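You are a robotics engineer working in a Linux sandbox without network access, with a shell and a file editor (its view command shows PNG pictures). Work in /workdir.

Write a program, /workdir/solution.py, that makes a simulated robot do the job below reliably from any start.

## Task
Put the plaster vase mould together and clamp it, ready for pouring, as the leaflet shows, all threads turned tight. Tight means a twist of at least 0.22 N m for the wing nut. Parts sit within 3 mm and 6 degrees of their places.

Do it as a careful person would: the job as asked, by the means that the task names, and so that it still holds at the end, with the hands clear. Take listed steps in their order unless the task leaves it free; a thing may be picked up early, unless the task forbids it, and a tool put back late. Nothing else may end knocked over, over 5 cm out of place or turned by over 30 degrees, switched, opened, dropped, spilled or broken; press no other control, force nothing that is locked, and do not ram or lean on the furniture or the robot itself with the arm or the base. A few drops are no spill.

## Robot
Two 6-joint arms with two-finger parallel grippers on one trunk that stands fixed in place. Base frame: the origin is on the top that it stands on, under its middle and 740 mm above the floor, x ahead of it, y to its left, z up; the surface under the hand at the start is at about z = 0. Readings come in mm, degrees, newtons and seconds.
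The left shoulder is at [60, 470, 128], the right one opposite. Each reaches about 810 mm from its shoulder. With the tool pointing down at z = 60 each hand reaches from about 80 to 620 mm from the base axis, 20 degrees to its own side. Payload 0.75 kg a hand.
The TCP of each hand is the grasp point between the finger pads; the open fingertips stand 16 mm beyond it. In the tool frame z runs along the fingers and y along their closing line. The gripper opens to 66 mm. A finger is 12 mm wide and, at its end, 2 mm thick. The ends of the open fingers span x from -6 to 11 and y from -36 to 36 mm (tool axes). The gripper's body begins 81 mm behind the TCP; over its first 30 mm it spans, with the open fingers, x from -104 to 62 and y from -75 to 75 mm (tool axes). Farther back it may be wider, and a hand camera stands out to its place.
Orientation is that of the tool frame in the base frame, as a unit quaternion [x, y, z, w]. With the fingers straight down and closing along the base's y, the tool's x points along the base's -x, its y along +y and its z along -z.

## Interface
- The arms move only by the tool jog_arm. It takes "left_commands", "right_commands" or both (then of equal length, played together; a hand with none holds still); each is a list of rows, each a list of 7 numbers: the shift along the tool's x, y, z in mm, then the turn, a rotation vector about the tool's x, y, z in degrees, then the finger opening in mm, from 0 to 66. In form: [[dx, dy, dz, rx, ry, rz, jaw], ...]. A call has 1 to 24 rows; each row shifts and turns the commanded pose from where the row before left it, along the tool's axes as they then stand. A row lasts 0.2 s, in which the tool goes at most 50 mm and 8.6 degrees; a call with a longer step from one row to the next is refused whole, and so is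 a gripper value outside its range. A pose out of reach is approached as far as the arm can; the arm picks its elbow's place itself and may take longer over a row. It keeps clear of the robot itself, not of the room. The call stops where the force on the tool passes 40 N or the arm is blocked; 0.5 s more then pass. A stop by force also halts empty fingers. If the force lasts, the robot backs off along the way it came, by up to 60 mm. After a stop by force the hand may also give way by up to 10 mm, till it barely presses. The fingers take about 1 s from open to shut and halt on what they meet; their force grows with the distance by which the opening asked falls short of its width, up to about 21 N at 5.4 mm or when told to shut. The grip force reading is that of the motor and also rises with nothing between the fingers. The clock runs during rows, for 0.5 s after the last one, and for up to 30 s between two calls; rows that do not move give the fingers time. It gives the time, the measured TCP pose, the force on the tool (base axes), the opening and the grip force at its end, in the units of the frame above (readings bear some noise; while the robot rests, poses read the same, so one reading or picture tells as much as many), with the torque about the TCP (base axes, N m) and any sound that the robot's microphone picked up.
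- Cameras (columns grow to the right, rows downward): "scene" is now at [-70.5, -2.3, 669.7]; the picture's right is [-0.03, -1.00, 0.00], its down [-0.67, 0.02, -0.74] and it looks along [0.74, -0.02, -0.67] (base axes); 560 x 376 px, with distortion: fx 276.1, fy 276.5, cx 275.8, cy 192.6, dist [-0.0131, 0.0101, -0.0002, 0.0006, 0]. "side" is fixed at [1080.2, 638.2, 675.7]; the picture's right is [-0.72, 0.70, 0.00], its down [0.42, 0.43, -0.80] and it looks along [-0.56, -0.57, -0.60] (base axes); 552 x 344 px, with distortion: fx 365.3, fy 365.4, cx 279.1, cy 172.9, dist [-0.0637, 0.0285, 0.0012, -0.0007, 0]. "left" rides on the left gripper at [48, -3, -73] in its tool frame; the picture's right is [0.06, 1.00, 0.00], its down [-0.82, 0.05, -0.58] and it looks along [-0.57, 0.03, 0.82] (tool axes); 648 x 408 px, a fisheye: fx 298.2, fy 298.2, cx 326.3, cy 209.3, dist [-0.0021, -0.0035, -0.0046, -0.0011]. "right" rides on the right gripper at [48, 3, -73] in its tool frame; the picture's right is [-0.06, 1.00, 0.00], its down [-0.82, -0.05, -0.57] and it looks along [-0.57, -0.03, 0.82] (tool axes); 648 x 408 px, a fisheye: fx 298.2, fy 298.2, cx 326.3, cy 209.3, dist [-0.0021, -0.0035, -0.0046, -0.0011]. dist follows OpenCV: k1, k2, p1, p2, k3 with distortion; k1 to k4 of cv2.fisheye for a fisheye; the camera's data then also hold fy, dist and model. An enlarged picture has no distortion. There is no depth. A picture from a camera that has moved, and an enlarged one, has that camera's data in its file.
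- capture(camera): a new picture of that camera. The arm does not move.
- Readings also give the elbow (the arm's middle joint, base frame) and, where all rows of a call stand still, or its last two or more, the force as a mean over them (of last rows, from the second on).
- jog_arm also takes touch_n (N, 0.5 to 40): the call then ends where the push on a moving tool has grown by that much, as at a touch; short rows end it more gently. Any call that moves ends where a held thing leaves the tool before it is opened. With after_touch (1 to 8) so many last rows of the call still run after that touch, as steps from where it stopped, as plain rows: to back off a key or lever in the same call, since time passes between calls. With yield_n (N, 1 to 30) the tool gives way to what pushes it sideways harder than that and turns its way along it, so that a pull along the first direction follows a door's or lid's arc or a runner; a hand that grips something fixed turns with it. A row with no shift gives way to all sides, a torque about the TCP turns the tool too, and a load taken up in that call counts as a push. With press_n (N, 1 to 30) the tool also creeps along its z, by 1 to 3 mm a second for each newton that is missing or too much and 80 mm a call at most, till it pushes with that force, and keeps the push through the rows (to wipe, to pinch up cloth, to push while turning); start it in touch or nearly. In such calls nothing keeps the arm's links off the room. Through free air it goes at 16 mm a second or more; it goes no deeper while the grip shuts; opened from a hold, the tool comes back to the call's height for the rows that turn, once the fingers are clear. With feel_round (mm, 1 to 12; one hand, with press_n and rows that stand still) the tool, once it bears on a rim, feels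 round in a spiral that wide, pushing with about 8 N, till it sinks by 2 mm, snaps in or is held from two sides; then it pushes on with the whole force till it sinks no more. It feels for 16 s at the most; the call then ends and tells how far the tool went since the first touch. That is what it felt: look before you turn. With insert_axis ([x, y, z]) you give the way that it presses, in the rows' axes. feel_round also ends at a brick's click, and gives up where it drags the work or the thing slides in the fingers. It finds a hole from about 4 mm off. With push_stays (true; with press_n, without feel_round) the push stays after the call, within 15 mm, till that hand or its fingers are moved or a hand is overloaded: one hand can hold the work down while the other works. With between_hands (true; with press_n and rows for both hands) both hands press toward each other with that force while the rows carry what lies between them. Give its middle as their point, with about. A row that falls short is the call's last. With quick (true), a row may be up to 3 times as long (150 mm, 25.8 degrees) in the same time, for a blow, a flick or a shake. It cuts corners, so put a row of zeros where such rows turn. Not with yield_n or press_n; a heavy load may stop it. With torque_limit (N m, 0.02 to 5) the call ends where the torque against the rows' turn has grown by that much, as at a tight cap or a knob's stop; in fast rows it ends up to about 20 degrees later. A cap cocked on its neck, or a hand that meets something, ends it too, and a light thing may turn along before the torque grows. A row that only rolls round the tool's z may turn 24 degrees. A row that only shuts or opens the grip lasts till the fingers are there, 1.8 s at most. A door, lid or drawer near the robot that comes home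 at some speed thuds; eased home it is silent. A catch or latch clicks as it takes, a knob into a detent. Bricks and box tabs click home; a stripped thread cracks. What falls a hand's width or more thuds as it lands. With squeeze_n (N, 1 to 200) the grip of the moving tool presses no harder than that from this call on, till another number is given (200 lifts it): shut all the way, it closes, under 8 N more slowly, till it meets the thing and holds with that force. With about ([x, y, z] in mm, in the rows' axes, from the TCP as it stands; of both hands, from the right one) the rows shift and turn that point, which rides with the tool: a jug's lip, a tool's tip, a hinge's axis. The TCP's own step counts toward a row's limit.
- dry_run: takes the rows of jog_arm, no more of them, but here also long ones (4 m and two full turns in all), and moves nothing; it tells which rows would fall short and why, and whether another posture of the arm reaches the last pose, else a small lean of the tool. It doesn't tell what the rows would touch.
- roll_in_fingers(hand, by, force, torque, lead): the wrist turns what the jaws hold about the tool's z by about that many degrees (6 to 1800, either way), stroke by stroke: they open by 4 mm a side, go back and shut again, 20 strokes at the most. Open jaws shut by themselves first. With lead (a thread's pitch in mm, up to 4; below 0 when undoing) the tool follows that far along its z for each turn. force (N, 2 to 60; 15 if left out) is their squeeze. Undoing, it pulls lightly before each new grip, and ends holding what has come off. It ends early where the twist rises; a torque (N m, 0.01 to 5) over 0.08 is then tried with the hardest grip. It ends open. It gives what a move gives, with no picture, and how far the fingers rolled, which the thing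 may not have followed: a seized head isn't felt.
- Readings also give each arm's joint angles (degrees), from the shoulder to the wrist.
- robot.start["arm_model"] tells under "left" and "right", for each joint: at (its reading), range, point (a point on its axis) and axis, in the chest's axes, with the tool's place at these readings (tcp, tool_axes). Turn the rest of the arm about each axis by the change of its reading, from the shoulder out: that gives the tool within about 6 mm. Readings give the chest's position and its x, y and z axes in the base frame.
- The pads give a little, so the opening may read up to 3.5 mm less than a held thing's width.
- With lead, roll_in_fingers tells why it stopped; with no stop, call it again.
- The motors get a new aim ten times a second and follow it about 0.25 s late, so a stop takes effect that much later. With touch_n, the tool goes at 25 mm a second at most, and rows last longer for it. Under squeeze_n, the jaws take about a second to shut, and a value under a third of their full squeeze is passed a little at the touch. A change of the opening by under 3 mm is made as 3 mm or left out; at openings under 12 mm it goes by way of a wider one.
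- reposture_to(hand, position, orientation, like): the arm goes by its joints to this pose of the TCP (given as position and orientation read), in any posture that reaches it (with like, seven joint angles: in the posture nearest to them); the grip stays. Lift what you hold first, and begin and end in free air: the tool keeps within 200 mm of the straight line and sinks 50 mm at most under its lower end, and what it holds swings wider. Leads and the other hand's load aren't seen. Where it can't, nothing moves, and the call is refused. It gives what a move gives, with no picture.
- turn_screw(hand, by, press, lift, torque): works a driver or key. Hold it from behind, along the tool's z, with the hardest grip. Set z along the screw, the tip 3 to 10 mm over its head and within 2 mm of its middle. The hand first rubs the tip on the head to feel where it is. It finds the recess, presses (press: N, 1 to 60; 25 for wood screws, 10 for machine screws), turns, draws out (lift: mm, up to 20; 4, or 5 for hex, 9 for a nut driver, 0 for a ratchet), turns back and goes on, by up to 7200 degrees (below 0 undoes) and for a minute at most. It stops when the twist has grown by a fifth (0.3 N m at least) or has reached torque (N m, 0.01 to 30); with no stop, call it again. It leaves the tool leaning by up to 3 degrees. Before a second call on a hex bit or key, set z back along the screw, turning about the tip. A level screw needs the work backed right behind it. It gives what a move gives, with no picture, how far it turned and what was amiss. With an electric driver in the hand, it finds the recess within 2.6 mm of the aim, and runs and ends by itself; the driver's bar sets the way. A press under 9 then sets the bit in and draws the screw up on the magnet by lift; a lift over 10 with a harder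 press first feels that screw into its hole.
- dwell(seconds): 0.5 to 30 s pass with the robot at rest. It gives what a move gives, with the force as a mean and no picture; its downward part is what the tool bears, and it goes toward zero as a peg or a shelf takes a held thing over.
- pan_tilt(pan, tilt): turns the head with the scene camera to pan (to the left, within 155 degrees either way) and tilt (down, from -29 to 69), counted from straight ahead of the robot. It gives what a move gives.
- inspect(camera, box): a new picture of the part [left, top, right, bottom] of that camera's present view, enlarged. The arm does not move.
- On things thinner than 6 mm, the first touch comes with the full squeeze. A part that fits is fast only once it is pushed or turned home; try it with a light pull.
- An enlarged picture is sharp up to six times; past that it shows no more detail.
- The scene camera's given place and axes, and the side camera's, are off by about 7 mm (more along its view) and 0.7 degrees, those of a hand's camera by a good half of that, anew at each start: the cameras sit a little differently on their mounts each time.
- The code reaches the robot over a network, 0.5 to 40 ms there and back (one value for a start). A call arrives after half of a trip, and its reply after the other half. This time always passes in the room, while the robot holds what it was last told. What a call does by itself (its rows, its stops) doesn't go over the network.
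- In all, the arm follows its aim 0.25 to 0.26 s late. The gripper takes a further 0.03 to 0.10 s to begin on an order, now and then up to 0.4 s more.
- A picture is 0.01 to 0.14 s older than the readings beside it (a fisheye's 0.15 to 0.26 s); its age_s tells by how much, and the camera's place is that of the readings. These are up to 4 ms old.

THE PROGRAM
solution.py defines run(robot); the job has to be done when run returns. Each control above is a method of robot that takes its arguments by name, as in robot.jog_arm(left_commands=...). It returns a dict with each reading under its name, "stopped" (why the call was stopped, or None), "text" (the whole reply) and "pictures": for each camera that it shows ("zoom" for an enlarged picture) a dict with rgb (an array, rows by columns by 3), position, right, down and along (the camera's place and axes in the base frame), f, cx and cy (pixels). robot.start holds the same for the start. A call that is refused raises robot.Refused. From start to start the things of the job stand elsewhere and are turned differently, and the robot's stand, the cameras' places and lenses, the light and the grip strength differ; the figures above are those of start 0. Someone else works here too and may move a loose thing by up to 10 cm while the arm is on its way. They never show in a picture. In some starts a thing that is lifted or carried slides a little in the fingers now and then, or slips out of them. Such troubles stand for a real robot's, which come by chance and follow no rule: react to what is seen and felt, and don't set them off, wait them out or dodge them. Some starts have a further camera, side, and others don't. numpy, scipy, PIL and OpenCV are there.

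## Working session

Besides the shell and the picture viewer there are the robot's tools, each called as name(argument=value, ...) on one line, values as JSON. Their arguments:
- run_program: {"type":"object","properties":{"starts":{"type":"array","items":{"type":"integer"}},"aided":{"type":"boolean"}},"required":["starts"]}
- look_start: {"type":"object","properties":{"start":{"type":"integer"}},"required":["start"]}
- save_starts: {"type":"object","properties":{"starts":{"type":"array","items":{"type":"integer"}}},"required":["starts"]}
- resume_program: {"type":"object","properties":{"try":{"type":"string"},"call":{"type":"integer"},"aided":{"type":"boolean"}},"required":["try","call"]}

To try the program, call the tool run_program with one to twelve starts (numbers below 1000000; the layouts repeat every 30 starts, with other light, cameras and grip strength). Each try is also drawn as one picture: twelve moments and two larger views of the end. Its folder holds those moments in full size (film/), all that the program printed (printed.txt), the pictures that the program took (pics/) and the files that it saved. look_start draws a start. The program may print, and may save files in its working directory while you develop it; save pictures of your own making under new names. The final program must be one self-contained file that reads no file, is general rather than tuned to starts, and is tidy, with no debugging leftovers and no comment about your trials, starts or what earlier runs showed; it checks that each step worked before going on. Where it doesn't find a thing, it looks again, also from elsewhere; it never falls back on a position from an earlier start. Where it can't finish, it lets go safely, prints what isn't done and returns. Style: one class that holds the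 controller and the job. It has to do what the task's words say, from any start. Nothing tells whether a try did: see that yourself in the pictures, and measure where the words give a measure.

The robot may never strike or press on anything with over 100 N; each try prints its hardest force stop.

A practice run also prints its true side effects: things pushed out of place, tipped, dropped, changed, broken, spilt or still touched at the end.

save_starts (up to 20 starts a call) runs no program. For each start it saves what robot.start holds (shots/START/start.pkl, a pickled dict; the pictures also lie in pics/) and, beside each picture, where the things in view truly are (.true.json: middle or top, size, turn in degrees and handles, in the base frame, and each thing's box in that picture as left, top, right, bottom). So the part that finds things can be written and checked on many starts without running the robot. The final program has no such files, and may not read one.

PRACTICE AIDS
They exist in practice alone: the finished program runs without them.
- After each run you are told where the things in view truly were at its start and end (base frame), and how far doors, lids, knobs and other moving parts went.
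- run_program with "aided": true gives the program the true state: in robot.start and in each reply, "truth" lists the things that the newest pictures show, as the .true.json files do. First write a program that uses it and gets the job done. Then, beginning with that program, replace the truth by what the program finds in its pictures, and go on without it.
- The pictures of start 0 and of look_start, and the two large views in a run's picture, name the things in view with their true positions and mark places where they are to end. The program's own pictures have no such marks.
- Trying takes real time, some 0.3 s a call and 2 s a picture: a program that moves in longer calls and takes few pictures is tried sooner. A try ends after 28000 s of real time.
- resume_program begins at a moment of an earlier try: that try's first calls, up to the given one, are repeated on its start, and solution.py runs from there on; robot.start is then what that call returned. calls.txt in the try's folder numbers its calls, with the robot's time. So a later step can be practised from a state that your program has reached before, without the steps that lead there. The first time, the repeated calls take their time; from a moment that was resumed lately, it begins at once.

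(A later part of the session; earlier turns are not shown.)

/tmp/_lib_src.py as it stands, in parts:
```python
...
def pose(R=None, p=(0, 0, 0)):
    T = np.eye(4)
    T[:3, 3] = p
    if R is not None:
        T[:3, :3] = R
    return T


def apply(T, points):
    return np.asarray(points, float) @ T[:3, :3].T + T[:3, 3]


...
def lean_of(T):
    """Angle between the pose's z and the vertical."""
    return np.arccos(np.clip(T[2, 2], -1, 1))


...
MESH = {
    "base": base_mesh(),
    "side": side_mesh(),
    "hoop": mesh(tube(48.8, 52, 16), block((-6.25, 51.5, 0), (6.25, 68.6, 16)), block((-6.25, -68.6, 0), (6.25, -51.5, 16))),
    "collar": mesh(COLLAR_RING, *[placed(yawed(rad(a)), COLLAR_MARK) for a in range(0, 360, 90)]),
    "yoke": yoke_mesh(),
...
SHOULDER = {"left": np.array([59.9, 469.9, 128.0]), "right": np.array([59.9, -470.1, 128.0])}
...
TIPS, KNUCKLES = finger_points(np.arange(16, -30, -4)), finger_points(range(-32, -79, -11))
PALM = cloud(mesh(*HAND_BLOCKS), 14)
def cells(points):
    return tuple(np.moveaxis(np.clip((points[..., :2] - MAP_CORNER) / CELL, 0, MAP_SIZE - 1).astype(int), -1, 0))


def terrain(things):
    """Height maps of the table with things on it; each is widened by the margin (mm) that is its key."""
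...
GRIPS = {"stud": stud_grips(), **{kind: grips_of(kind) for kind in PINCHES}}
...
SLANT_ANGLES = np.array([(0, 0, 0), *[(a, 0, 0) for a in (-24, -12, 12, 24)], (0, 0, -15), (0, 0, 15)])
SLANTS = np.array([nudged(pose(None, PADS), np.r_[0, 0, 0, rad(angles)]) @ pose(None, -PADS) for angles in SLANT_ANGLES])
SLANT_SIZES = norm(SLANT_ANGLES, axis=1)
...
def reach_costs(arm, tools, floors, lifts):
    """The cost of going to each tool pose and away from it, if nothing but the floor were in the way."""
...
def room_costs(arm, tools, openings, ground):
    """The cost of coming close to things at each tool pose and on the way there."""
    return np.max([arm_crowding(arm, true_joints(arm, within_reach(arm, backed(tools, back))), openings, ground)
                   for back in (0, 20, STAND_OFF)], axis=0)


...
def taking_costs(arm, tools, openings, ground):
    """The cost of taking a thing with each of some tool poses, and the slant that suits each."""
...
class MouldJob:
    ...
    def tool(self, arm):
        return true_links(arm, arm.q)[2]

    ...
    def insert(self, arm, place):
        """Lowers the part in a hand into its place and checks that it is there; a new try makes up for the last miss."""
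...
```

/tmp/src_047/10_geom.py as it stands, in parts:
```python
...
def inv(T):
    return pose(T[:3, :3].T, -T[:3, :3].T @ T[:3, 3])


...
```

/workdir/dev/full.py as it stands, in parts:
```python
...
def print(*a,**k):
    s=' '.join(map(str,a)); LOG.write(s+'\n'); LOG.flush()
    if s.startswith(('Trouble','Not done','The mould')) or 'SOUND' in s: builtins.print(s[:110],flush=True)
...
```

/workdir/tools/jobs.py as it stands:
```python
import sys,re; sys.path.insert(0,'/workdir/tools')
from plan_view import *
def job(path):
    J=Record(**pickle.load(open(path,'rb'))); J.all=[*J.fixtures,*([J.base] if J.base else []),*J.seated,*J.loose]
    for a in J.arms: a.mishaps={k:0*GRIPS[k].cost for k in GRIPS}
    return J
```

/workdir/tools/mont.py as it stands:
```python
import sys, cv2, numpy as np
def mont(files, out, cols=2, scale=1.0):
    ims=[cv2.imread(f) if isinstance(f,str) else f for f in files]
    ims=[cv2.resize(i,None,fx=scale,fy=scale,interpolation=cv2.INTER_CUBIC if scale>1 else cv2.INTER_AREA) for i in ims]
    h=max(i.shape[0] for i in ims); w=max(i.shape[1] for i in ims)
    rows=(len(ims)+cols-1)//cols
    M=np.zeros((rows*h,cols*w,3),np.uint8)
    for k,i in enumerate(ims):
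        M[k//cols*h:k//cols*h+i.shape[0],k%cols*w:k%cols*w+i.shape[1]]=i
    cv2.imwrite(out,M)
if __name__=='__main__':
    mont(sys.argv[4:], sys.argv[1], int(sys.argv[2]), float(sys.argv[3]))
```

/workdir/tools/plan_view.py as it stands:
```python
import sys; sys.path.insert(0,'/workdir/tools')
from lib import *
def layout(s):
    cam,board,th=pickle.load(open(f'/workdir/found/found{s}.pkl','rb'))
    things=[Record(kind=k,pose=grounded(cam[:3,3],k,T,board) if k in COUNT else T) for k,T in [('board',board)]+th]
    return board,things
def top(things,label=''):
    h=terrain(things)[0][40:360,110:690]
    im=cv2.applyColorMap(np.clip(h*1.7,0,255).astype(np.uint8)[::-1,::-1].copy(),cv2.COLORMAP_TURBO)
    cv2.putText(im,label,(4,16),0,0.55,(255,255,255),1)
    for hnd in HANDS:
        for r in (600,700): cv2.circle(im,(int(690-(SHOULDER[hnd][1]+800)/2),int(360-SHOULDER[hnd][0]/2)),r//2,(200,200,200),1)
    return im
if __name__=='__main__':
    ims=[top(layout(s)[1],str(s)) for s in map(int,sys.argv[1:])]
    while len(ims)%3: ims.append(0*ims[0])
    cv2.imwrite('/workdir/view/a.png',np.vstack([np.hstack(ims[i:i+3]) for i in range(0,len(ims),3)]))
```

```bash
cd /workdir; grep -n "new\|plan nut\|Trouble\|closed\|CHECKPOINT\|set_down\|draw_base\|pull" runs/064_start183/log.txt | cut -c1-200 | head -75 | tail -62; echo; grep -n "new\|plan nut\|Trouble\|CHECKPOINT" runs/064_start187/log.txt | cut -c1-200 | sed -n '8,28p'; echo; grep -n "plan nut\|Trouble" runs/057_start97/log.txt | cut -c1-200; echo;  grep -n "plan nut\|Trouble\|new" runs/064_start190/log.txt | cut -c1-200
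```

```text
95:CHECKPOINT 4 call 260
101:   closed 26.0 32.9
114:CHECKPOINT 5 call 301
120:   closed 13.0 33.1
140:CHECKPOINT 6 call 375
146:   closed 26.4 33.4
159:CHECKPOINT 7 call 419
165:   closed 42.9 32.9
177:CHECKPOINT 8 call 467
180:   plan nut left cost 0.9 n1 lean 0/0 s0 w17 at [ 1.  0. 18.] from [406. 229.] t0 r0 to [374.  76. 146.] t0 0.2s
181:   plan nut left cost 17.5 n2 lean 38/16 s24 w12 at [-19.   9.  20.] from [638.  35.] t79 r-23 to [452. 157.  16.] t27 1.5s
182:   plan nut left cost 0.9 n1 lean 0/0 s0 w17 at [ 1.  0. 18.] from [406. 229.] t0 r0 to [374.  76. 146.] t0 0.2s
184:   closed 15.8 32.6
186:   plan nut left cost 0.1 n1 lean 1/1 s0 w17 at [ 2. -0. 18.] from [406. 227.] t0 r0 to [374.  76. 146.] t0 0.0s
219:   closed 15.6 32.8
225:CHECKPOINT 9 call 625
228:   plan nut left cost 25.2 n2 lean 38/16 s24 w12 at [-21.   4.  23.] from [638.  35.] t79 r-23 to [ 323. -112.   16.] t27 1.7s
229:   plan nut left cost 25.2 n2 lean 38/16 s24 w12 at [-21.   4.  23.] from [638.  35.] t79 r-23 to [ 323. -112.   16.] t27 1.4s
231:   plan nut left cost 29.1 n2 lean 40/16 s24 w12 at [-21.   4.  23.] from [641.  33.] t82 r-21 to [ 323. -112.   16.] t27 2.3s
233:   closed 13.6 33.0
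237:   plan nut left cost 20.7 n3 lean 40/38 s0 w12 at [-24.   6.  20.] from [640.  33.] t81 r-21 to [518. 222.  16.] t27 3.1s
238:[953] set_down left  
240:   plan nut left cost 20.4 n2 lean 22/22 s0 w41 at [ 0.  1. 28.] from [523. 221.] t0 r0 to [ 321. -117.   12.] t0 2.1s
242:   closed 40.5 33.4
244:   plan nut left cost 17.8 n3 lean 22/4 s0 w41 at [ 0.  2. 29.] from [519. 223.] t1 r0 to [456. 226.  16.] t27 2.8s
245:[995] set_down left  
247:Trouble: the nut gets no nearer to its place.
248:CHECKPOINT 10 call 693
251:   plan nut left cost 22.0 n2 lean 29/39 s12 w12 at [21. -2. 23.] from [458. 231.] t0 r0 to [ 366. -162.   12.] t0 2.8s
252:   plan nut left cost 22.0 n2 lean 29/39 s12 w12 at [21. -2. 23.] from [458. 231.] t0 r0 to [ 366. -162.   12.] t0 2.9s
254:Trouble: the nut isn't where it was.
255:CHECKPOINT 11 call 712
257:   new nu(497,280,2/0)
259:   plan nut left cost 23.5 n3 lean 22/33 s12 w12 at [21. -1. 23.] from [497. 280.] t0 r0 to [546. -26.  12.] t0 3.7s
260:   plan nut left cost 23.5 n3 lean 22/33 s12 w12 at [21. -1. 23.] from [497. 280.] t0 r0 to [546. -26.  12.] t0 5.3s
262:   closed 0.0 23.4
263:Trouble: the fingers have not closed on the thing.
264:CHECKPOINT 12 call 741
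267:   plan nut left cost 25.0 n3 lean 21/33 s12 w12 at [21.  3. 23.] from [487. 277.] t0 r0 to [546.  19.  12.] t0 3.2s
268:   plan nut left cost 25.0 n3 lean 21/33 s12 w12 at [21.  3. 23.] from [487. 277.] t0 r0 to [546.  19.  12.] t0 3.4s
270:   closed 0.0 23.3
271:Trouble: the fingers have not closed on the thing.
272:CHECKPOINT 13 call 770
275:   plan nut left cost 25.0 n2 lean 29/39 s12 w12 at [21. -2. 23.] from [488. 275.] t0 r0 to [ 366. -162.   12.] t0 3.1s
276:   plan nut left cost 25.0 n2 lean 29/39 s12 w12 at [21. -2. 23.] from [488. 275.] t0 r0 to [ 366. -162.   12.] t0 4.1s
278:   closed 11.4 33.3
280:   plan nut left cost 20.8 n3 lean 29/33 s0 w12 at [20.  0. 23.] from [483. 271.] t7 r7 to [523. 289.  12.] t0 3.3s
281:[1162] set_down left  
283:   plan nut left cost 23.7 n3 lean 45/45 s0 w41 at [ 0.  6. 27.] from [523. 289.] t0 r0 to [591. -26.  12.] t0 3.4s
285:   closed 40.5 32.9
287:   plan nut left cost 18.1 n3 lean 45/18 s0 w41 at [-0.  7. 27.] from [524. 288.] t1 r-1 to [456. 158.  16.] t27 2.4s
288:[1214] set_down left  
290:Trouble: the nut gets no nearer to its place.
291:CHECKPOINT 14 call 836
294:   plan nut left cost 24.4 n2 lean 22/22 s0 w41 at [ 0.  1. 28.] from [457. 163.] t0 r0 to [ 321. -117.   12.] t0 2.8s
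295:   plan nut left cost 24.4 n2 lean 22/22 s0 w41 at [ 0.  1. 28.] from [457. 163.] t0 r0 to [ 321. -117.   12.] t0 2.7s
297:   closed 40.5 32.7
299:   plan nut left cost 17.8 n3 lean 23/4 s0 w41 at [-0.  1. 28.] from [458. 164.] t0 r-0 to [456. 226.  16.] t27 2.1s
300:[1270] set_down left  
302:   plan nut left cost 24.4 n2 lean 22/22 s0 w41 at [ 0.  1. 28.] from [456. 221.] t0 r0 to [ 321. -117.   12.] t0 3.3s
304:   closed 40.5 33.0
306:   plan nut left cost 17.8 n3 lean 23/4 s0 w41 at [ 0.  2. 28.] from [455. 231.] t0 r-0 to [456. 226.  16.] t27 2.2s

110:CHECKPOINT 6 call 252
113:   new ho(517,328,87/0)
132:CHECKPOINT 7 call 296
151:CHECKPOINT 8 call 336
170:CHECKPOINT 9 call 378
173:   plan nut left cost 9.8 n2 lean 31/33 s0 w41 at [ 0. 11. 20.] from [394. 169.] t91 r-0 to [446. 175.  16.] t27 3.2s
174:   plan nut None 5.7s
175:   plan nut left cost 9.8 n2 lean 31/33 s0 w41 at [ 0. 11. 20.] from [394. 169.] t91 r-0 to [446. 175.  16.] t27 2.5s
177:   plan nut left cost 9.8 n2 lean 25/40 s0 w12 at [-15.  10.  14.] from [391. 170.] t90 r-17 to [319. 168.  16.] t27 2.0s
181:   plan nut left cost 9.2 n2 lean 25/39 s0 w12 at [-16.  10.  15.] from [389. 169.] t89 r-15 to [319. 168.  16.] t27 1.7s
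184:   plan nut left cost 2.4 n1 lean 0/0 s0 w17 at [ 1.  0. 18.] from [314. 168.] t0 r0 to [414.  88. 146.] t0 0.2s
188:   plan nut left cost 1.5 n1 lean 1/1 s0 w17 at [ 2.  0. 18.] from [322. 166.] t1 r0 to [414.  88. 146.] t0 0.0s
227:CHECKPOINT 10 call 542
230:   plan nut None 5.7s
231:Trouble: no nut is within reach.
232:CHECKPOINT 11 call 552
235:   plan nut None 5.4s
236:Trouble: no nut is within reach.
237:CHECKPOINT 12 call 560
240:   plan nut None 5.3s
241:Trouble: no nut is within reach.

170:   plan nut left cost 9.9 n2 lean 31/33 s0 w41 at [ 0. 11. 20.] from [403. 165.] t91 r-0 to [455. 170.  16.] t27 2.2s
171:   plan nut left cost 22.2 n3 lean 42/42 s0 w11 at [ 9. 15.  6.] from [624.  27.] t87 r18 to [456. 222.  20.] t90 3.0s
172:   plan nut left cost 9.9 n2 lean 31/33 s0 w41 at [ 0. 11. 20.] from [403. 165.] t91 r-0 to [455. 170.  16.] t27 1.9s
174:   plan nut left cost 9.9 n2 lean 25/40 s0 w12 at [-15.  10.  14.] from [400. 165.] t90 r-17 to [327. 163.  16.] t27 2.0s
178:   plan nut left cost 9.2 n2 lean 25/38 s0 w12 at [-16.  10.  15.] from [398. 163.] t88 r-16 to [327. 163.  16.] t27 1.8s
181:   plan nut left cost 2.4 n1 lean 0/0 s0 w17 at [ 1.  0. 18.] from [322. 163.] t0 r0 to [423.  83. 146.] t0 0.2s
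185:   plan nut left cost 1.5 n1 lean 1/1 s0 w17 at [ 1. -0. 19.] from [329. 162.] t0 r-0 to [423.  83. 146.] t0 0.0s
228:   plan nut left cost 32.3 n4 lean 42/42 s0 w11 at [ 9. 15.  6.] from [624.  27.] t87 r18 to [390. 153.  20.] t90 6.2s
229:   plan nut left cost 32.3 n4 lean 42/42 s0 w11 at [ 9. 15.  6.] from [624.  27.] t87 r18 to [390. 153.  20.] t90 6.2s
231:   plan nut left cost 38.6 n4 lean 42/42 s15 w11 at [ 9. 15.  6.] from [629.  30.] t90 r18 to [390. 153.  20.] t90 8.3s
237:   plan nut left cost 29.3 n4 lean 42/32 s0 w11 at [10. 19.  6.] from [630.  25.] t98 r9 to [390. 153.  20.] t90 10.0s
240:   plan nut left cost 20.6 n3 lean 16/57 s0 w12 at [17.  9. 17.] from [390. 153.] t90 r18 to [598. -29.  16.] t27 6.0s
244:   plan nut left cost 20.1 n3 lean 16/58 s0 w12 at [16. 11. 17.] from [387. 151.] t91 r15 to [598. -29.  16.] t27 4.9s
247:   plan nut right cost 11.2 n2 lean 33/33 s0 w12 at [-20.  -5.  23.] from [597. -34.] t0 r0 to [ 332. -310.   12.] t0 0.3s
251:Trouble: the fingers have not closed on the thing.
257:   plan nut right cost 15.2 n2 lean 36/36 s15 w12 at [-21.   0.  23.] from [606. -14.] t0 r0 to [ 332. -310.   12.] t0 0.7s
258:   plan nut right cost 15.2 n2 lean 36/36 s15 w12 at [-21.   0.  23.] from [606. -14.] t0 r0 to [ 332. -310.   12.] t0 0.7s
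263:   plan nut right cost 9.1 n2 lean 36/9 s0 w12 at [-21.   1.  25.] from [606. -13.] t5 r5 to [ 328. -308.   16.] t27 1.5s
266:   plan nut right cost 2.0 n1 lean 0/0 s0 w17 at [ 1.  0. 18.] from [ 332. -310.] t0 r0 to [383. -68. 146.] t0 0.3s
270:   plan nut right cost 0.7 n1 lean 2/1 s0 w17 at [ 1.  0. 19.] from [ 328. -307.] t1 r-1 to [383. -68. 146.] t0 0.0s

8:   new ba(432,3,163/0) fu(432,382,1/1) ho(534,222,75/0) yo(343,306,89/0) co(605,372,13/0) si(464,-129,-109/0) si(615,-79,173/0) si(518,-287,14/0) si(596,58,-81/0) nu(355,119,132/89) nu(426,280,-74/9
27:   new ba(415,-30,-178/0)
32:   new ba(422,-7,14/0)
37:   new ba(428,43,41/0)
42:   new ba(432,-9,67/0)
47:   new ba(415,11,81/0)
189:   plan nut left cost 11.2 n2 lean 31/42 s0 w12 at [19.  9. 20.] from [355. 118.] t89 r-3 to [470. 216.  16.] t27 2.0s
190:   plan nut left cost 9.1 n2 lean 16/48 s0 w41 at [ 0. 10. 23.] from [425. 279.] t91 r2 to [466. 218.  16.] t27 1.8s
191:   plan nut left cost 9.1 n2 lean 16/48 s0 w41 at [ 0. 10. 23.] from [425. 279.] t91 r2 to [466. 218.  16.] t27 2.1s
195:   plan nut left cost 8.7 n2 lean 17/46 s0 w41 at [-0. 10. 22.] from [428. 277.] t90 r2 to [466. 218.  16.] t27 2.1s
198:   plan nut left cost 1.2 n1 lean 0/0 s0 w17 at [ 1.  0. 18.] from [466. 213.] t0 r0 to [426.  88. 146.] t0 0.3s
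202:   plan nut left cost 0.4 n1 lean 0/1 s0 w17 at [ 2. -0. 19.] from [466. 219.] t1 r1 to [426.  88. 146.] t0 0.0s
245:   plan nut left cost 18.1 n2 lean 38/35 s0 w12 at [19.  8. 21.] from [355. 118.] t89 r-3 to [ 322. -123.   16.] t27 3.4s
246:   plan nut left cost 18.1 n2 lean 38/35 s0 w12 at [19.  8. 21.] from [355. 118.] t89 r-3 to [ 322. -123.   16.] t27 3.4s
248:   plan nut left cost 23.7 n3 lean 26/57 s12 w12 at [-16.  10.  16.] from [352. 121.] t87 r-18 to [463. 278.  16.] t27 6.6s
252:   plan nut left cost 20.0 n3 lean 26/53 s0 w12 at [-17.  11.  18.] from [351. 119.] t89 r-25 to [462. 280.  16.] t27 5.9s
255:   plan nut left cost 16.3 n2 lean 30/30 s0 w41 at [ 0.  3. 28.] from [467. 280.] t0 r0 to [ 327. -145.   12.] t0 1.8s
259:   plan nut left cost 16.9 n3 lean 30/3 s0 w41 at [ 0.  4. 28.] from [459. 280.] t0 r0 to [464. 217.  16.] t27 5.3s
262:Trouble: the nut gets no nearer to its place.
266:   plan nut left cost 19.4 n3 lean 22/22 s0 w41 at [ 0.  7. 26.] from [466. 213.] t0 r0 to [376. 169.  12.] t0 3.2s
267:   plan nut left cost 19.4 n3 lean 22/22 s0 w41 at [ 0.  7. 26.] from [466. 213.] t0 r0 to [376. 169.  12.] t0 3.1s
271:   plan nut left cost 16.8 n3 lean 24/3 s0 w41 at [-0.  7. 26.] from [464. 218.] t1 r-1 to [466. 218.  16.] t27 3.7s
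274:   plan nut left cost 19.4 n3 lean 22/22 s0 w41 at [ 0.  7. 26.] from [466. 213.] t0 r0 to [376. 169.  12.] t0 2.7s
278:   plan nut left cost 16.8 n3 lean 24/5 s0 w41 at [-0.  7. 26.] from [466. 218.] t2 r-1 to [466. 218.  16.] t27 3.5s
281:Trouble: the nut gets no nearer to its place.
285:   plan nut left cost 20.2 n2 lean 30/30 s0 w41 at [ 0.  3. 28.] from [466. 223.] t0 r0 to [ 327. -145.   12.] t0 3.3s
286:   plan nut left cost 20.2 n2 lean 30/30 s0 w41 at [ 0.  3. 28.] from [466. 223.] t0 r0 to [ 327. -145.   12.] t0 3.3s
290:   plan nut left cost 16.9 n3 lean 30/3 s0 w41 at [-0.  3. 29.] from [464. 221.] t1 r-1 to [464. 217.  16.] t27 3.5s
293:   plan nut left cost 20.2 n3 lean 30/30 s0 w17 at [ 8.  0. 16.] from [466. 213.] t0 r0 to [376. 169.  12.] t0 2.7s
297:   plan nut left cost 16.7 n3 lean 30/21 s0 w17 at [ 7.  0. 16.] from [465. 219.] t1 r-1 to [463. 216.  16.] t27 3.8s
300:Trouble: the nut gets no nearer to its place.
304:   plan nut left cost 20.2 n2 lean 30/30 s0 w41 at [ 0.  3. 28.] from [466. 213.] t0 r0 to [ 327. -145.   12.] t0 2.8s
305:   plan nut left cost 20.2 n2 lean 30/30 s0 w41 at [ 0.  3. 28.] from [466. 213.] t0 r0 to [ 327. -145.   12.] t0 2.9s
309:   plan nut left cost 16.9 n3 lean 30/4 s0 w41 at [ 0.  2. 28.] from [460. 218.] t1 r1 to [464. 217.  16.] t27 3.4s
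312:   plan nut left cost 20.2 n2 lean 30/30 s0 w41 at [ 0.  3. 28.] from [466. 213.] t0 r0 to [ 327. -145.   12.] t0 2.5s
316:   plan nut left cost 16.9 n3 lean 30/4 s0 w41 at [ 0.  3. 29.] from [464. 219.] t1 r0 to [464. 217.  16.] t27 3.5s
319:Trouble: the nut gets no nearer to its place.
323:   plan nut left cost 20.6 n3 lean 33/33 s0 w12 at [21. -1. 23.] from [461. 219.] t0 r0 to [553. -13.  12.] t0 2.5s
324:   plan nut left cost 20.6 n3 lean 33/33 s0 w12 at [21. -1. 23.] from [461. 219.] t0 r0 to [553. -13.  12.] t0 2.5s
328:   plan nut left cost 18.6 n3 lean 34/17 s0 w12 at [21. -1. 23.] from [462. 218.] t1 r-0 to [463. 216.  16.] t27 3.2s
331:   plan nut left cost 21.4 n3 lean 22/33 s12 w12 at [21. -1. 23.] from [466. 213.] t0 r0 to [553. -13.  12.] t0 2.5s
337:Trouble: the nut isn't seen in the hand.
340:   new nu(460,210,87/0)
342:   plan nut left cost 22.0 n3 lean 36/36 s0 w12 at [20. -6. 22.] from [460. 210.] t0 r0 to [553. -13.  12.] t0 2.8s
343:   plan nut left cost 22.0 n3 lean 36/36 s0 w12 at [20. -6. 22.] from [460. 210.] t0 r0 to [553. -13.  12.] t0 2.9s
347:   plan nut left cost 19.5 n3 lean 36/35 s0 w12 at [20. -6. 22.] from [460. 209.] t1 r-1 to [531.  10.  12.] t0 3.2s
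350:   plan nut right cost 12.1 n2 lean 39/39 s0 w12 at [-21.   2.  23.] from [531.  10.] t0 r0 to [ 324. -325.   12.] t0 0.5s
354:   plan nut right cost 9.3 n2 lean 39/12 s0 w12 at [-21.   2.  23.] from [531.   8.] t1 r1 to [ 320. -324.   16.] t27 1.4s
357:   plan nut right cost 2.1 n1 lean 0/0 s0 w17 at [ 1.  0. 18.] from [ 324. -325.] t0 r0 to [403. -66. 146.] t0 0.2s
361:   plan nut right cost 0.9 n1 lean 0/1 s0 w17 at [ 1.  0. 18.] from [ 325. -323.] t1 r1 to [403. -66. 146.] t0 0.0s
```

```bash
cd /workdir; ls runs/064_start183/v08[0-4].* runs/064_start187/v08* runs/064_start187/v07*; python3 tools/mont.py view/a.png 1 0.7 runs/064_start183/v080.jpg $(ls runs/064_start187/v*.jpg | tail -1)
```

```text
runs/064_start183/v080.jpg
runs/064_start183/v080.pkl
runs/064_start183/v081.jpg
runs/064_start183/v081.pkl
runs/064_start183/v082.jpg
runs/064_start183/v082.pkl
runs/064_start183/v083.jpg
runs/064_start183/v083.pkl
runs/064_start183/v084.jpg
runs/064_start183/v084.pkl
runs/064_start187/v070.jpg
runs/064_start187/v070.pkl
runs/064_start187/v071.jpg
runs/064_start187/v071.pkl
runs/064_start187/v072.jpg
runs/064_start187/v072.pkl
runs/064_start187/v073.jpg
runs/064_start187/v073.pkl
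runs/064_start187/v074.jpg
runs/064_start187/v074.pkl
runs/064_start187/v075.jpg
runs/064_start187/v075.pkl
runs/064_start187/v076.jpg
runs/064_start187/v076.pkl
runs/064_start187/v077.jpg
runs/064_start187/v077.pkl
runs/064_start187/v078.jpg
runs/064_start187/v078.pkl
runs/064_start187/v079.jpg
runs/064_start187/v079.pklls: cannot access 'runs/064_start187/v08*': No such file or directory
```

View /workdir/view/a.png

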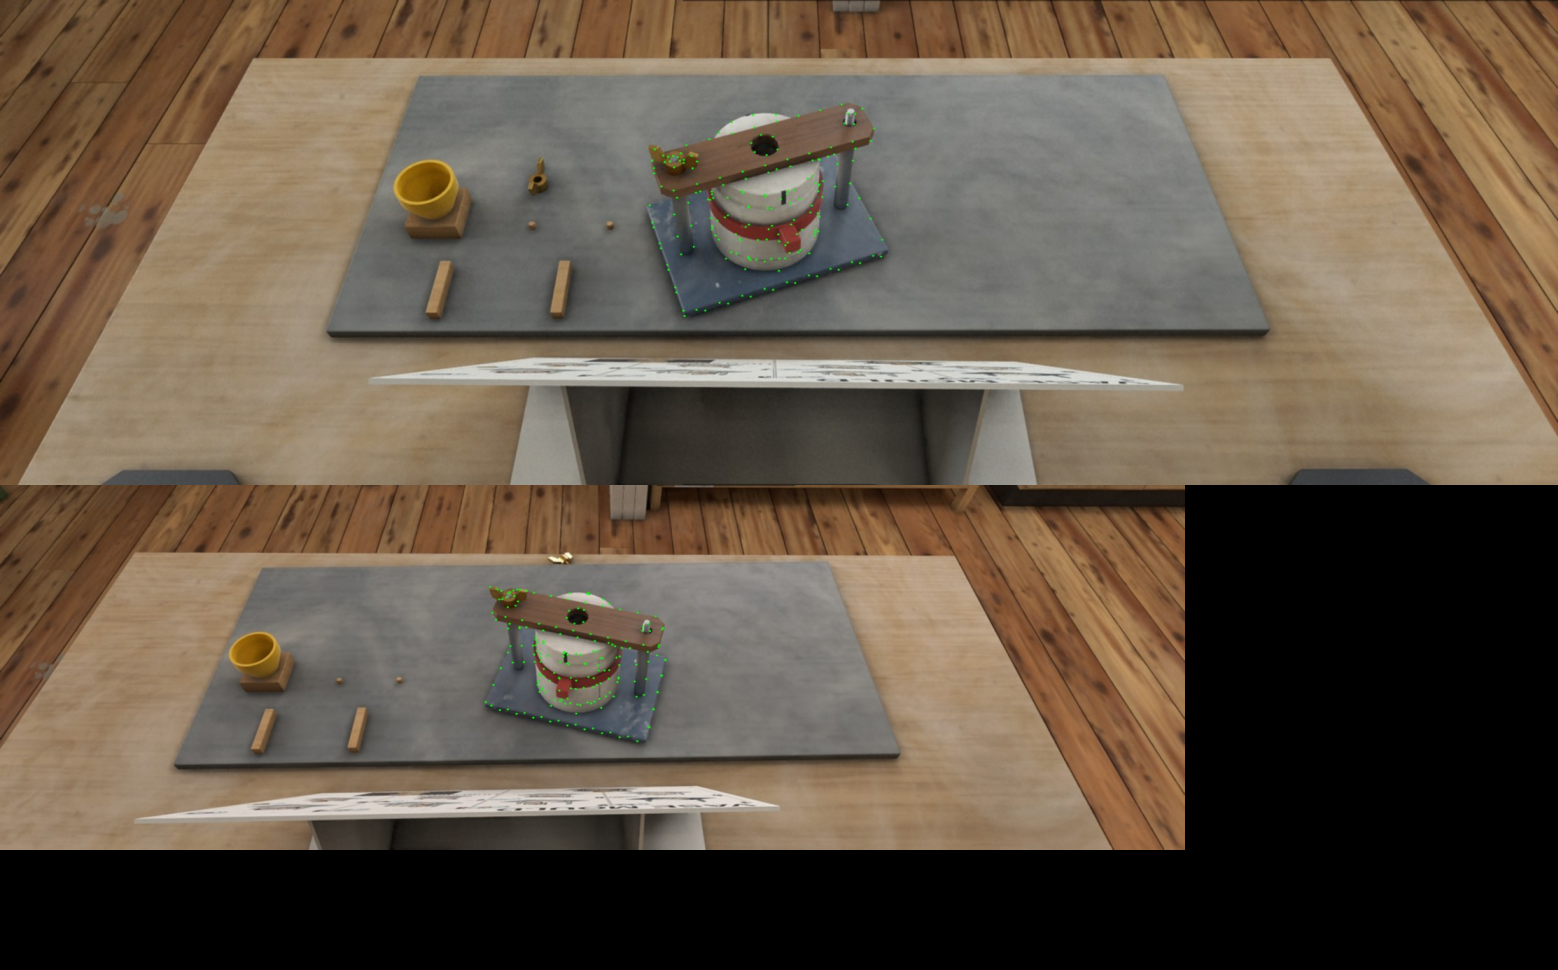

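```bash
cd /workdir; cat > /tmp/t4.py <<'E'
import sys,time; sys.path.insert(0,'/workdir/tools')
from jobs import *
for run,cp in (('064_start187',10),('057_start97',10)):
    J=job(f'/workdir/runs/{run}/cp_{cp}.pkl')
    nut=[t for t in J.loose if t.kind=='nut'][0]
    print(run,len(J.seated),nut.pose, apply(inv(J.board),apply(nut.pose,MESH['nut'].middle)), J.board[:2,3])
    g=terrain([t for t in J.all if t is not nut]); grips=GRIPS['nut']
    for arm in J.arms:
        print(arm.hand, apply(arm.stand,SHOULDER[arm.hand]), norm(apply(arm.stand,SHOULDER[arm.hand])-nut.pose[:3,3]))
        tools=nut.pose@grips.tool; T=tools@SLANTS[:,None]
        rc=reach_costs(arm,T,np.zeros(len(T)),np.full(len(T),30)); 
        c,s=taking_costs(arm,tools,grips.opening,g)
        print('  reach ok',np.isfinite(rc).sum(),'take ok',np.isfinite(c).sum())
        for k in np.argsort(c)[:5]:
            if np.isfinite(c[k]): print('   ',c[k].round(1),grips.cost[k].round(1),grips.tool[k,:3,3],grips.width[k].round(),SLANT_ANGLES[s[k]])
        for i in np.argsort(rc.ravel())[:12]:
            a,k=divmod(i,rc.shape[1])
            if np.isfinite(rc[a,k]):
                t=T[a,k][None]; op=grips.opening[k]+SLANT_SIZES[a]/4
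                tips=apply(t[0],TIPS[0]+op*TIPS[1]); body=apply(t[0],np.vstack([KNUCKLES[0]+op*KNUCKLES[1],PALM]))
                print('   reach',rc[a,k].round(1),grips.cost[k].round(1),grips.tool[k,:3,3],grips.width[k].round(),SLANT_ANGLES[a],'lean',np.degrees(np.pi-lean_of(t[0])).round(),room_costs(arm,t,op,g),'tips',(tips[:,2]-g[0][cells(tips)]).min().round(1),'body',(body[:,2]-g[2][cells(body)]).min().round(1))
E
python3 /tmp/t4.py
```

```text
064_start187 8 [[ -0.64   0.18   0.74 622.86]
 [  0.7   -0.26   0.67  31.55]
 [  0.32   0.95   0.04   8.49]
 [  0.     0.     0.     1.  ]] [179.63 -22.55   8.95] [450.88  57.77]
left [ 45.97 469.99 127.61] 734.3079541083999
  reach ok 25 take ok 0
   reach 2.2 0.0 [12.5  0.   4.5] 17.0 [24  0  0] lean 47.0 [inf] tips -22.5 body -5.7
   reach 2.2 0.0 [12.5  0.   7.5] 17.0 [-24   0   0] lean 47.0 [inf] tips -22.7 body -5.5
   reach 2.5 0.0 [12.12  0.    2.6 ] 17.0 [-24   0   0] lean 50.0 [inf] tips -23.9 body -17.2
   reach 2.5 0.0 [10.97  0.   -0.17] 17.0 [24  0  0] lean 50.0 [inf] tips -23.2 body -21.1
   reach 2.5 0.0 [11.69  0.    1.32] 17.0 [24  0  0] lean 49.0 [inf] tips -22.9 body -60.8
   reach 2.5 0.0 [12.59  0.    6.14] 17.0 [24  0  0] lean 47.0 [inf] tips -22.4 body -4.6
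   reach 2.5 0.0 [12.46  0.    4.21] 17.0 [-24   0   0] lean 49.0 [inf] tips -23.5 body -8.2
   reach 2.6 0.0 [12.2   0.    9.12] 17.0 [-24   0   0] lean 47.0 [inf] tips -22.4 body -4.6
   reach 2.7 0.0 [12.59  0.    5.86] 17.0 [-24   0   0] lean 48.0 [inf] tips -23.1 body -6.7
   reach 2.7 0.0 [12.2   0.    2.88] 17.0 [24  0  0] lean 48.0 [inf] tips -22.7 body -45.6
   reach 2.7 2.5 [11.89  9.9   5.5 ] 11.0 [ 0  0 15] lean 41.0 [inf] tips -6.2 body -2.0
   reach 2.8 2.7 [ 8.89 15.1   5.5 ] 11.0 [-12   0   0] lean 44.0 [inf] tips -4.9 body 17.5
right [  44.99 -475.34  130.1 ] 778.2439745015532
  reach ok 0 take ok 0
057_start97 8 [[  0.74  -0.67   0.   593.66]
 [  0.67   0.74   0.   -30.11]
 [  0.     0.     1.    12.05]
 [  0.     0.     0.     1.  ]] [132.2  -86.16  22.88] [459.66  53.22]
left [ 53.67 464.94 127.93] 741.6844165055733
  reach ok 74 take ok 4
    4.9 0.5 [ 0.    6.9  26.08] 41.0 [12  0  0]
    6.3 0.5 [ 0.    8.03 25.1 ] 41.0 [12  0  0]
    7.8 2.4 [19.41  8.09 20.83] 12.0 [-24   0   0]
    11.3 2.4 [18.79  9.33 19.87] 12.0 [-12   0   0]
   reach 2.3 2.0 [-16.83  11.74  16.82] 12.0 [-24   0   0] lean 47.0 [inf] tips 1.8 body -30.2
   reach 2.4 3.6 [ 3.54 10.55 13.85] 36.0 [-24   0   0] lean 46.0 [inf] tips -5.9 body -8.1
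   reach 2.4 2.5 [-19.41   8.09  20.83] 12.0 [24  0  0] lean 47.0 [inf] tips 0.8 body -26.2
   reach 2.4 0.5 [ 0.    9.9  22.66] 41.0 [ 0  0 15] lean 45.0 [inf] tips 4.6 body 0.9
   reach 2.5 3.6 [-0.79  6.9  17.73] 36.0 [-24   0   0] lean 46.0 [inf] tips -6.8 body 11.5
   reach 2.6 2.4 [19.41  8.09 20.83] 12.0 [-24   0   0] lean 47.0 [1.5] tips 0.8 body 19.3
   reach 2.7 3.7 [ 0.79  6.9  17.73] 36.0 [24  0  0] lean 46.0 [inf] tips -6.8 body 13.4
   reach 2.8 2.6 [-19.93   6.72  21.65] 12.0 [12  0  0] lean 46.0 [inf] tips 0.1 body -46.1
   reach 2.8 0.5 [ 0.    5.66 26.9 ] 41.0 [ 0  0 15] lean 45.0 [inf] tips 3.6 body 1.7
   reach 2.8 0.5 [ 0.    5.66 26.9 ] 41.0 [0 0 0] lean 45.0 [inf] tips 9.0 body 7.3
   reach 2.8 0.5 [ 0.    5.66 26.9 ] 41.0 [  0   0 -15] lean 45.0 [inf] tips 3.6 body 23.6
   reach 2.9 3.6 [-0.79  6.9  17.73] 36.0 [-12   0   0] lean 53.0 [inf] tips -9.6 body 3.9
right [  53.5  -479.28  129.65] 712.2947486603076
  reach ok 187 take ok 21
    1.2 2.0 [-20.76  -3.    22.94] 12.0 [0 0 0]
    1.3 2.0 [-20.92  -1.34  23.18] 12.0 [0 0 0]
    1.4 2.0 [-20.49  -4.61  22.52] 12.0 [0 0 0]
    1.8 2.0 [-20.11  -6.13  21.93] 12.0 [0 0 0]
    2.0 2.0 [-20.95   0.34  23.24] 12.0 [0 0 0]
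   reach 1.2 2.0 [-20.76   3.    22.94] 12.0 [  0   0 -15] lean 33.0 [inf] tips 1.1 body -47.4
   reach 1.2 2.0 [-20.76  -3.    22.94] 12.0 [ 0  0 15] lean 33.0 [0.] tips 1.1 body 28.6
   reach 1.2 2.0 [-20.76   3.    22.94] 12.0 [0 0 0] lean 33.0 [inf] tips 2.6 body -30.6
   reach 1.2 2.0 [-20.76  -3.    22.94] 12.0 [0 0 0] lean 33.0 [0.] tips 2.6 body 32.0
   reach 1.2 0.3 [-19.41   3.    20.84] 12.0 [  0   0 -15] lean 33.0 [inf] tips -1.0 body -49.5
   reach 1.2 0.3 [-19.41  -3.    20.84] 12.0 [ 0  0 15] lean 33.0 [4.] tips -1.0 body 26.5
   reach 1.2 2.0 [-20.76   3.    22.94] 12.0 [ 0  0 15] lean 33.0 [inf] tips 0.9 body -0.9
   reach 1.2 2.0 [-20.92  -1.34  23.18] 12.0 [ 0  0 15] lean 33.0 [0.] tips 1.3 body 29.6
   reach 1.2 2.0 [-20.76  -3.    22.94] 12.0 [  0   0 -15] lean 33.0 [0.] tips 0.9 body 29.4
   reach 1.2 0.3 [-19.41   3.    20.84] 12.0 [0 0 0] lean 33.0 [inf] tips 0.5 body -32.7
   reach 1.2 2.0 [-20.49   4.61  22.52] 12.0 [  0   0 -15] lean 33.0 [inf] tips 1.1 body -60.6
   reach 1.2 0.3 [-19.41  -3.    20.84] 12.0 [0 0 0] lean 33.0 [4.] tips 0.5 body 29.9
```

```bash
cd /workdir; sed -n 226,238p runs/057_start97/log.txt | cut -c1-200; python3 - <<'E'
import sys; sys.path.insert(0,'/workdir/tools')
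from jobs import *
J=job('/workdir/runs/057_start97/cp_9.pkl'); nut=[t for t in J.loose if t.kind=='nut'][0]
print(nut.pose, apply(inv(J.board),apply(nut.pose,MESH['nut'].middle)))
E
ls runs/057_start97/v07[5-9].jpg runs/057_start97/v08[0-3].jpg
```

```text
   v71 mould score 0.70 share 0.50 moved [-0.1 -0.3 -0.1  0.  -0.1 -0. ]
[854] fit_part nut
   plan nut left cost 32.3 n4 lean 42/42 s0 w11 at [ 9. 15.  6.] from [624.  27.] t87 r18 to [390. 153.  20.] t90 6.2s
   plan nut left cost 32.3 n4 lean 42/42 s0 w11 at [ 9. 15.  6.] from [624.  27.] t87 r18 to [390. 153.  20.] t90 6.2s
   v72 nut score 0.64 share 0.83 moved [ 4.2  3.6 -4.7 -2.4  2.1 -0.3]
   plan nut left cost 38.6 n4 lean 42/42 s15 w11 at [ 9. 15.  6.] from [629.  30.] t90 r18 to [390. 153.  20.] t90 8.3s
   v73 nut score 0.68 share 0.83 moved [ 0.4 -0.5 -0.7  0.1 -0.3  0.5]
   closed 10.3 30.9
   v74 nut score 0.52 share 0.61 moved [-0.6  1.2  0.1 -0.3 -2.1  0.7]
   v74 nut score 0.65 share 0.59 moved [ 1.1 -0.8 -1.4  1.4 -0.6 -0.2]
   v74 nut score 0.75 share 0.57 moved [ 0.  -0.7 -3.5  6.   5.2 -3.2]
   plan nut left cost 29.3 n4 lean 42/32 s0 w11 at [10. 19.  6.] from [630.  25.] t98 r9 to [390. 153.  20.] t90 10.0s
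[898] set_down left  
[[ -0.64   0.16   0.75 624.49]
 [  0.7   -0.27   0.66  26.86]
 [  0.31   0.95   0.06  14.6 ]
 [  0.     0.     0.     1.  ]] [172.52 -22.93  15.24]
runs/057_start97/v075.jpg
runs/057_start97/v076.jpg
runs/057_start97/v077.jpg
runs/057_start97/v078.jpg
runs/057_start97/v079.jpg
runs/057_start97/v080.jpg
runs/057_start97/v081.jpg
runs/057_start97/v082.jpg
runs/057_start97/v083.jpg
```

```bash
cd /workdir; python3 tools/mont.py view/a.png 3 0.9 runs/057_start97/v072.jpg runs/057_start97/v073.jpg runs/057_start97/v074.jpg
```

```text
(no output)
```

View /workdir/view/a.png

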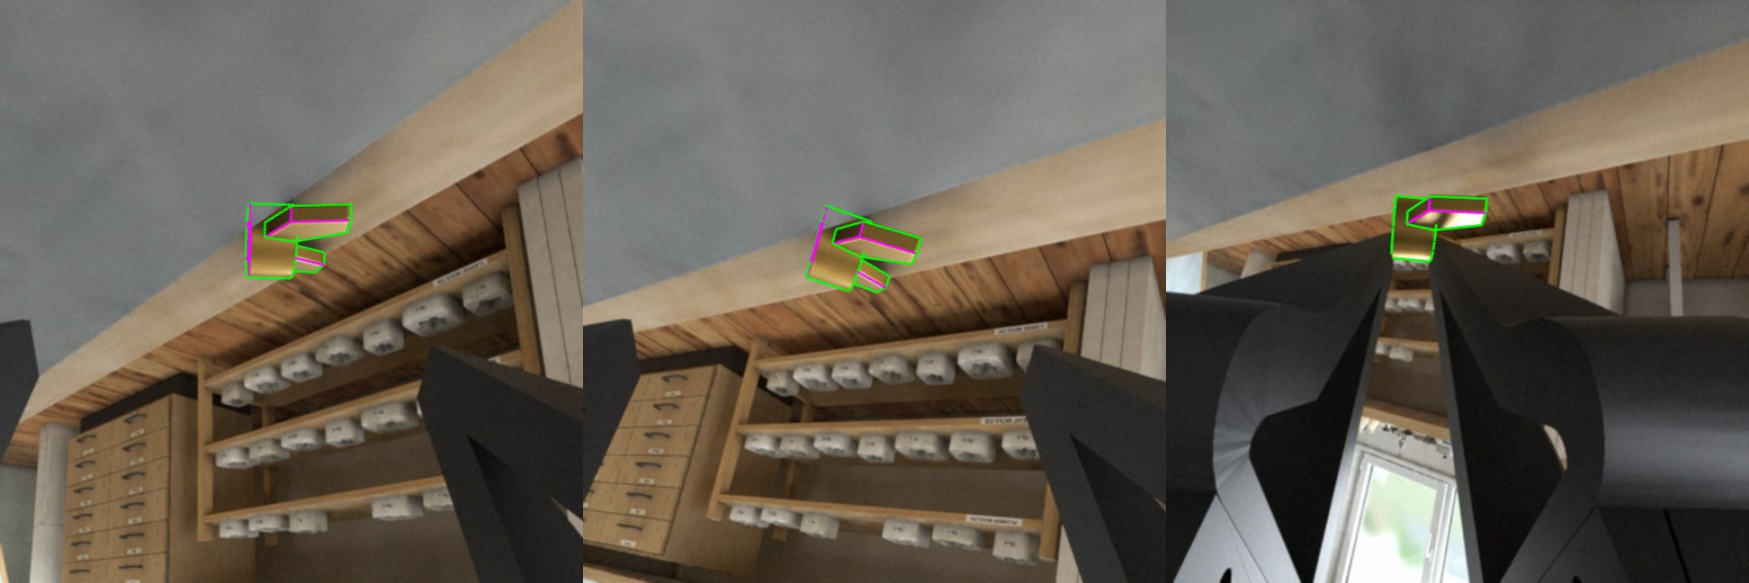

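```bash
cd /workdir; cat > tools/gs.py <<'E'
import re,glob,collections,sys
S=collections.defaultdict(list)
for f in sorted(glob.glob('/workdir/runs/0[456]*/log.txt')):
    if int(f.split('/')[-2][:3])<49: continue
    L=open(f).read().split('\n'); last=None
    for i,l in enumerate(L):
        m=re.match(r'\s+plan nut (\w+) cost (\S+) n(\d) lean (\d+)/(\d+) s(\d+) w(\d+) at \[(.*?)\] from .*? t(\d+) r',l)
        if m: last=m
        elif l.startswith('   plan') : last=None
        if l.startswith('   closed') and last:
            x,y,z=map(float,last[8].split()); w=int(last[7]); up=int(last[9])<45
            nxt=next((k for k in L[i+1:i+12] if k.startswith(('Trouble','   plan'))),'')
            later=next((k for k in L[i+1:i+30] if k.startswith(('Trouble','   closed','CHECK'))),'')
            res='F' if nxt.startswith('Trouble') else 's' if 'left the tool' in later or 'slipped' in later or 'seen in the hand' in later else '.'
            S[('up' if up else 'lying',w,'slant' if int(last[6]) else '')].append((res,f.split('/')[-2],int(last[4]),int(last[6]),(x,y,z),l.split()[1])); last=None
for k in sorted(S):
    print(k,len(S[k]),''.join(r[0] for r in S[k]))
    for r in S[k]:
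        if r[0]!='.' or (k[0]=='up' and k[1]==12): print('      ',*r)
E
python3 tools/gs.py
```

```text
('lying', 11, '') 20 ....................
('lying', 11, 'slant') 18 ..................
('lying', 12, '') 80 .........F.....F....F...................F...s.............s.....................
       F 053_start47 45 0 (18.0, 9.0, 18.0) 13.3
       F 055_start47 14 0 (17.0, 9.0, 17.0) 0.0
       F 057_start106 59 0 (20.0, 8.0, 21.0) 11.0
       F 062_start117 20 0 (15.0, 10.0, 13.0) 11.5
       s 062_start120 20 0 (15.0, 10.0, 13.0) 11.8
       s 063_start161 43 0 (-18.0, 10.0, 19.0) 11.2
('lying', 12, 'slant') 27 ..F.......F.....F.......F..
       F 049_start41 39 12 (19.0, 8.0, 21.0) 5.4
       F 062_start117 43 12 (-18.0, 11.0, 18.0) 0.0
       F 063_start171 38 15 (20.0, 7.0, 22.0) 0.0
       F 064_start189 51 12 (18.0, 10.0, 19.0) 0.0
('lying', 41, '') 12 ..FF........
       F 053_start51 16 0 (0.0, 10.0, 23.0) 11.6
       F 053_start89 8 0 (0.0, 11.0, 21.0) 29.2
('up', 12, '') 7 ..F....
       . 053_start89 33 0 (20.0, -5.0, 23.0) 11.2
       . 057_start93 39 0 (-21.0, 2.0, 23.0) 11.4
       F 057_start97 33 0 (-20.0, -5.0, 23.0) 0.0
       . 064_start183 36 0 (20.0, -6.0, 22.0) 11.2
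       . 064_start190 33 0 (21.0, -1.0, 23.0) 11.2
       . 064_start190 36 0 (20.0, -6.0, 22.0) 11.3
       . 064_start190 39 0 (-21.0, 2.0, 23.0) 11.3
('up', 12, 'slant') 6 .FF.FF
       . 057_start97 36 15 (-21.0, 0.0, 23.0) 11.4
       F 064_start183 22 12 (21.0, -1.0, 23.0) 0.0
       F 064_start183 21 12 (21.0, 3.0, 23.0) 0.0
       . 064_start183 29 12 (21.0, -2.0, 23.0) 11.4
       F 064_start183 22 24 (21.0, -2.0, 23.0) 2.9
       F 064_start190 22 12 (21.0, -1.0, 23.0) 11.3
('up', 17, '') 205 ................................................................F........................................s...................................................................................................
       F 062_start115 15 0 (-2.0, 0.0, 18.0) 13.3
       s 062_start140 0 0 (1.0, 0.0, 18.0) 16.0
('up', 17, 'slant') 3 ...
('up', 41, '') 29 .............................
```

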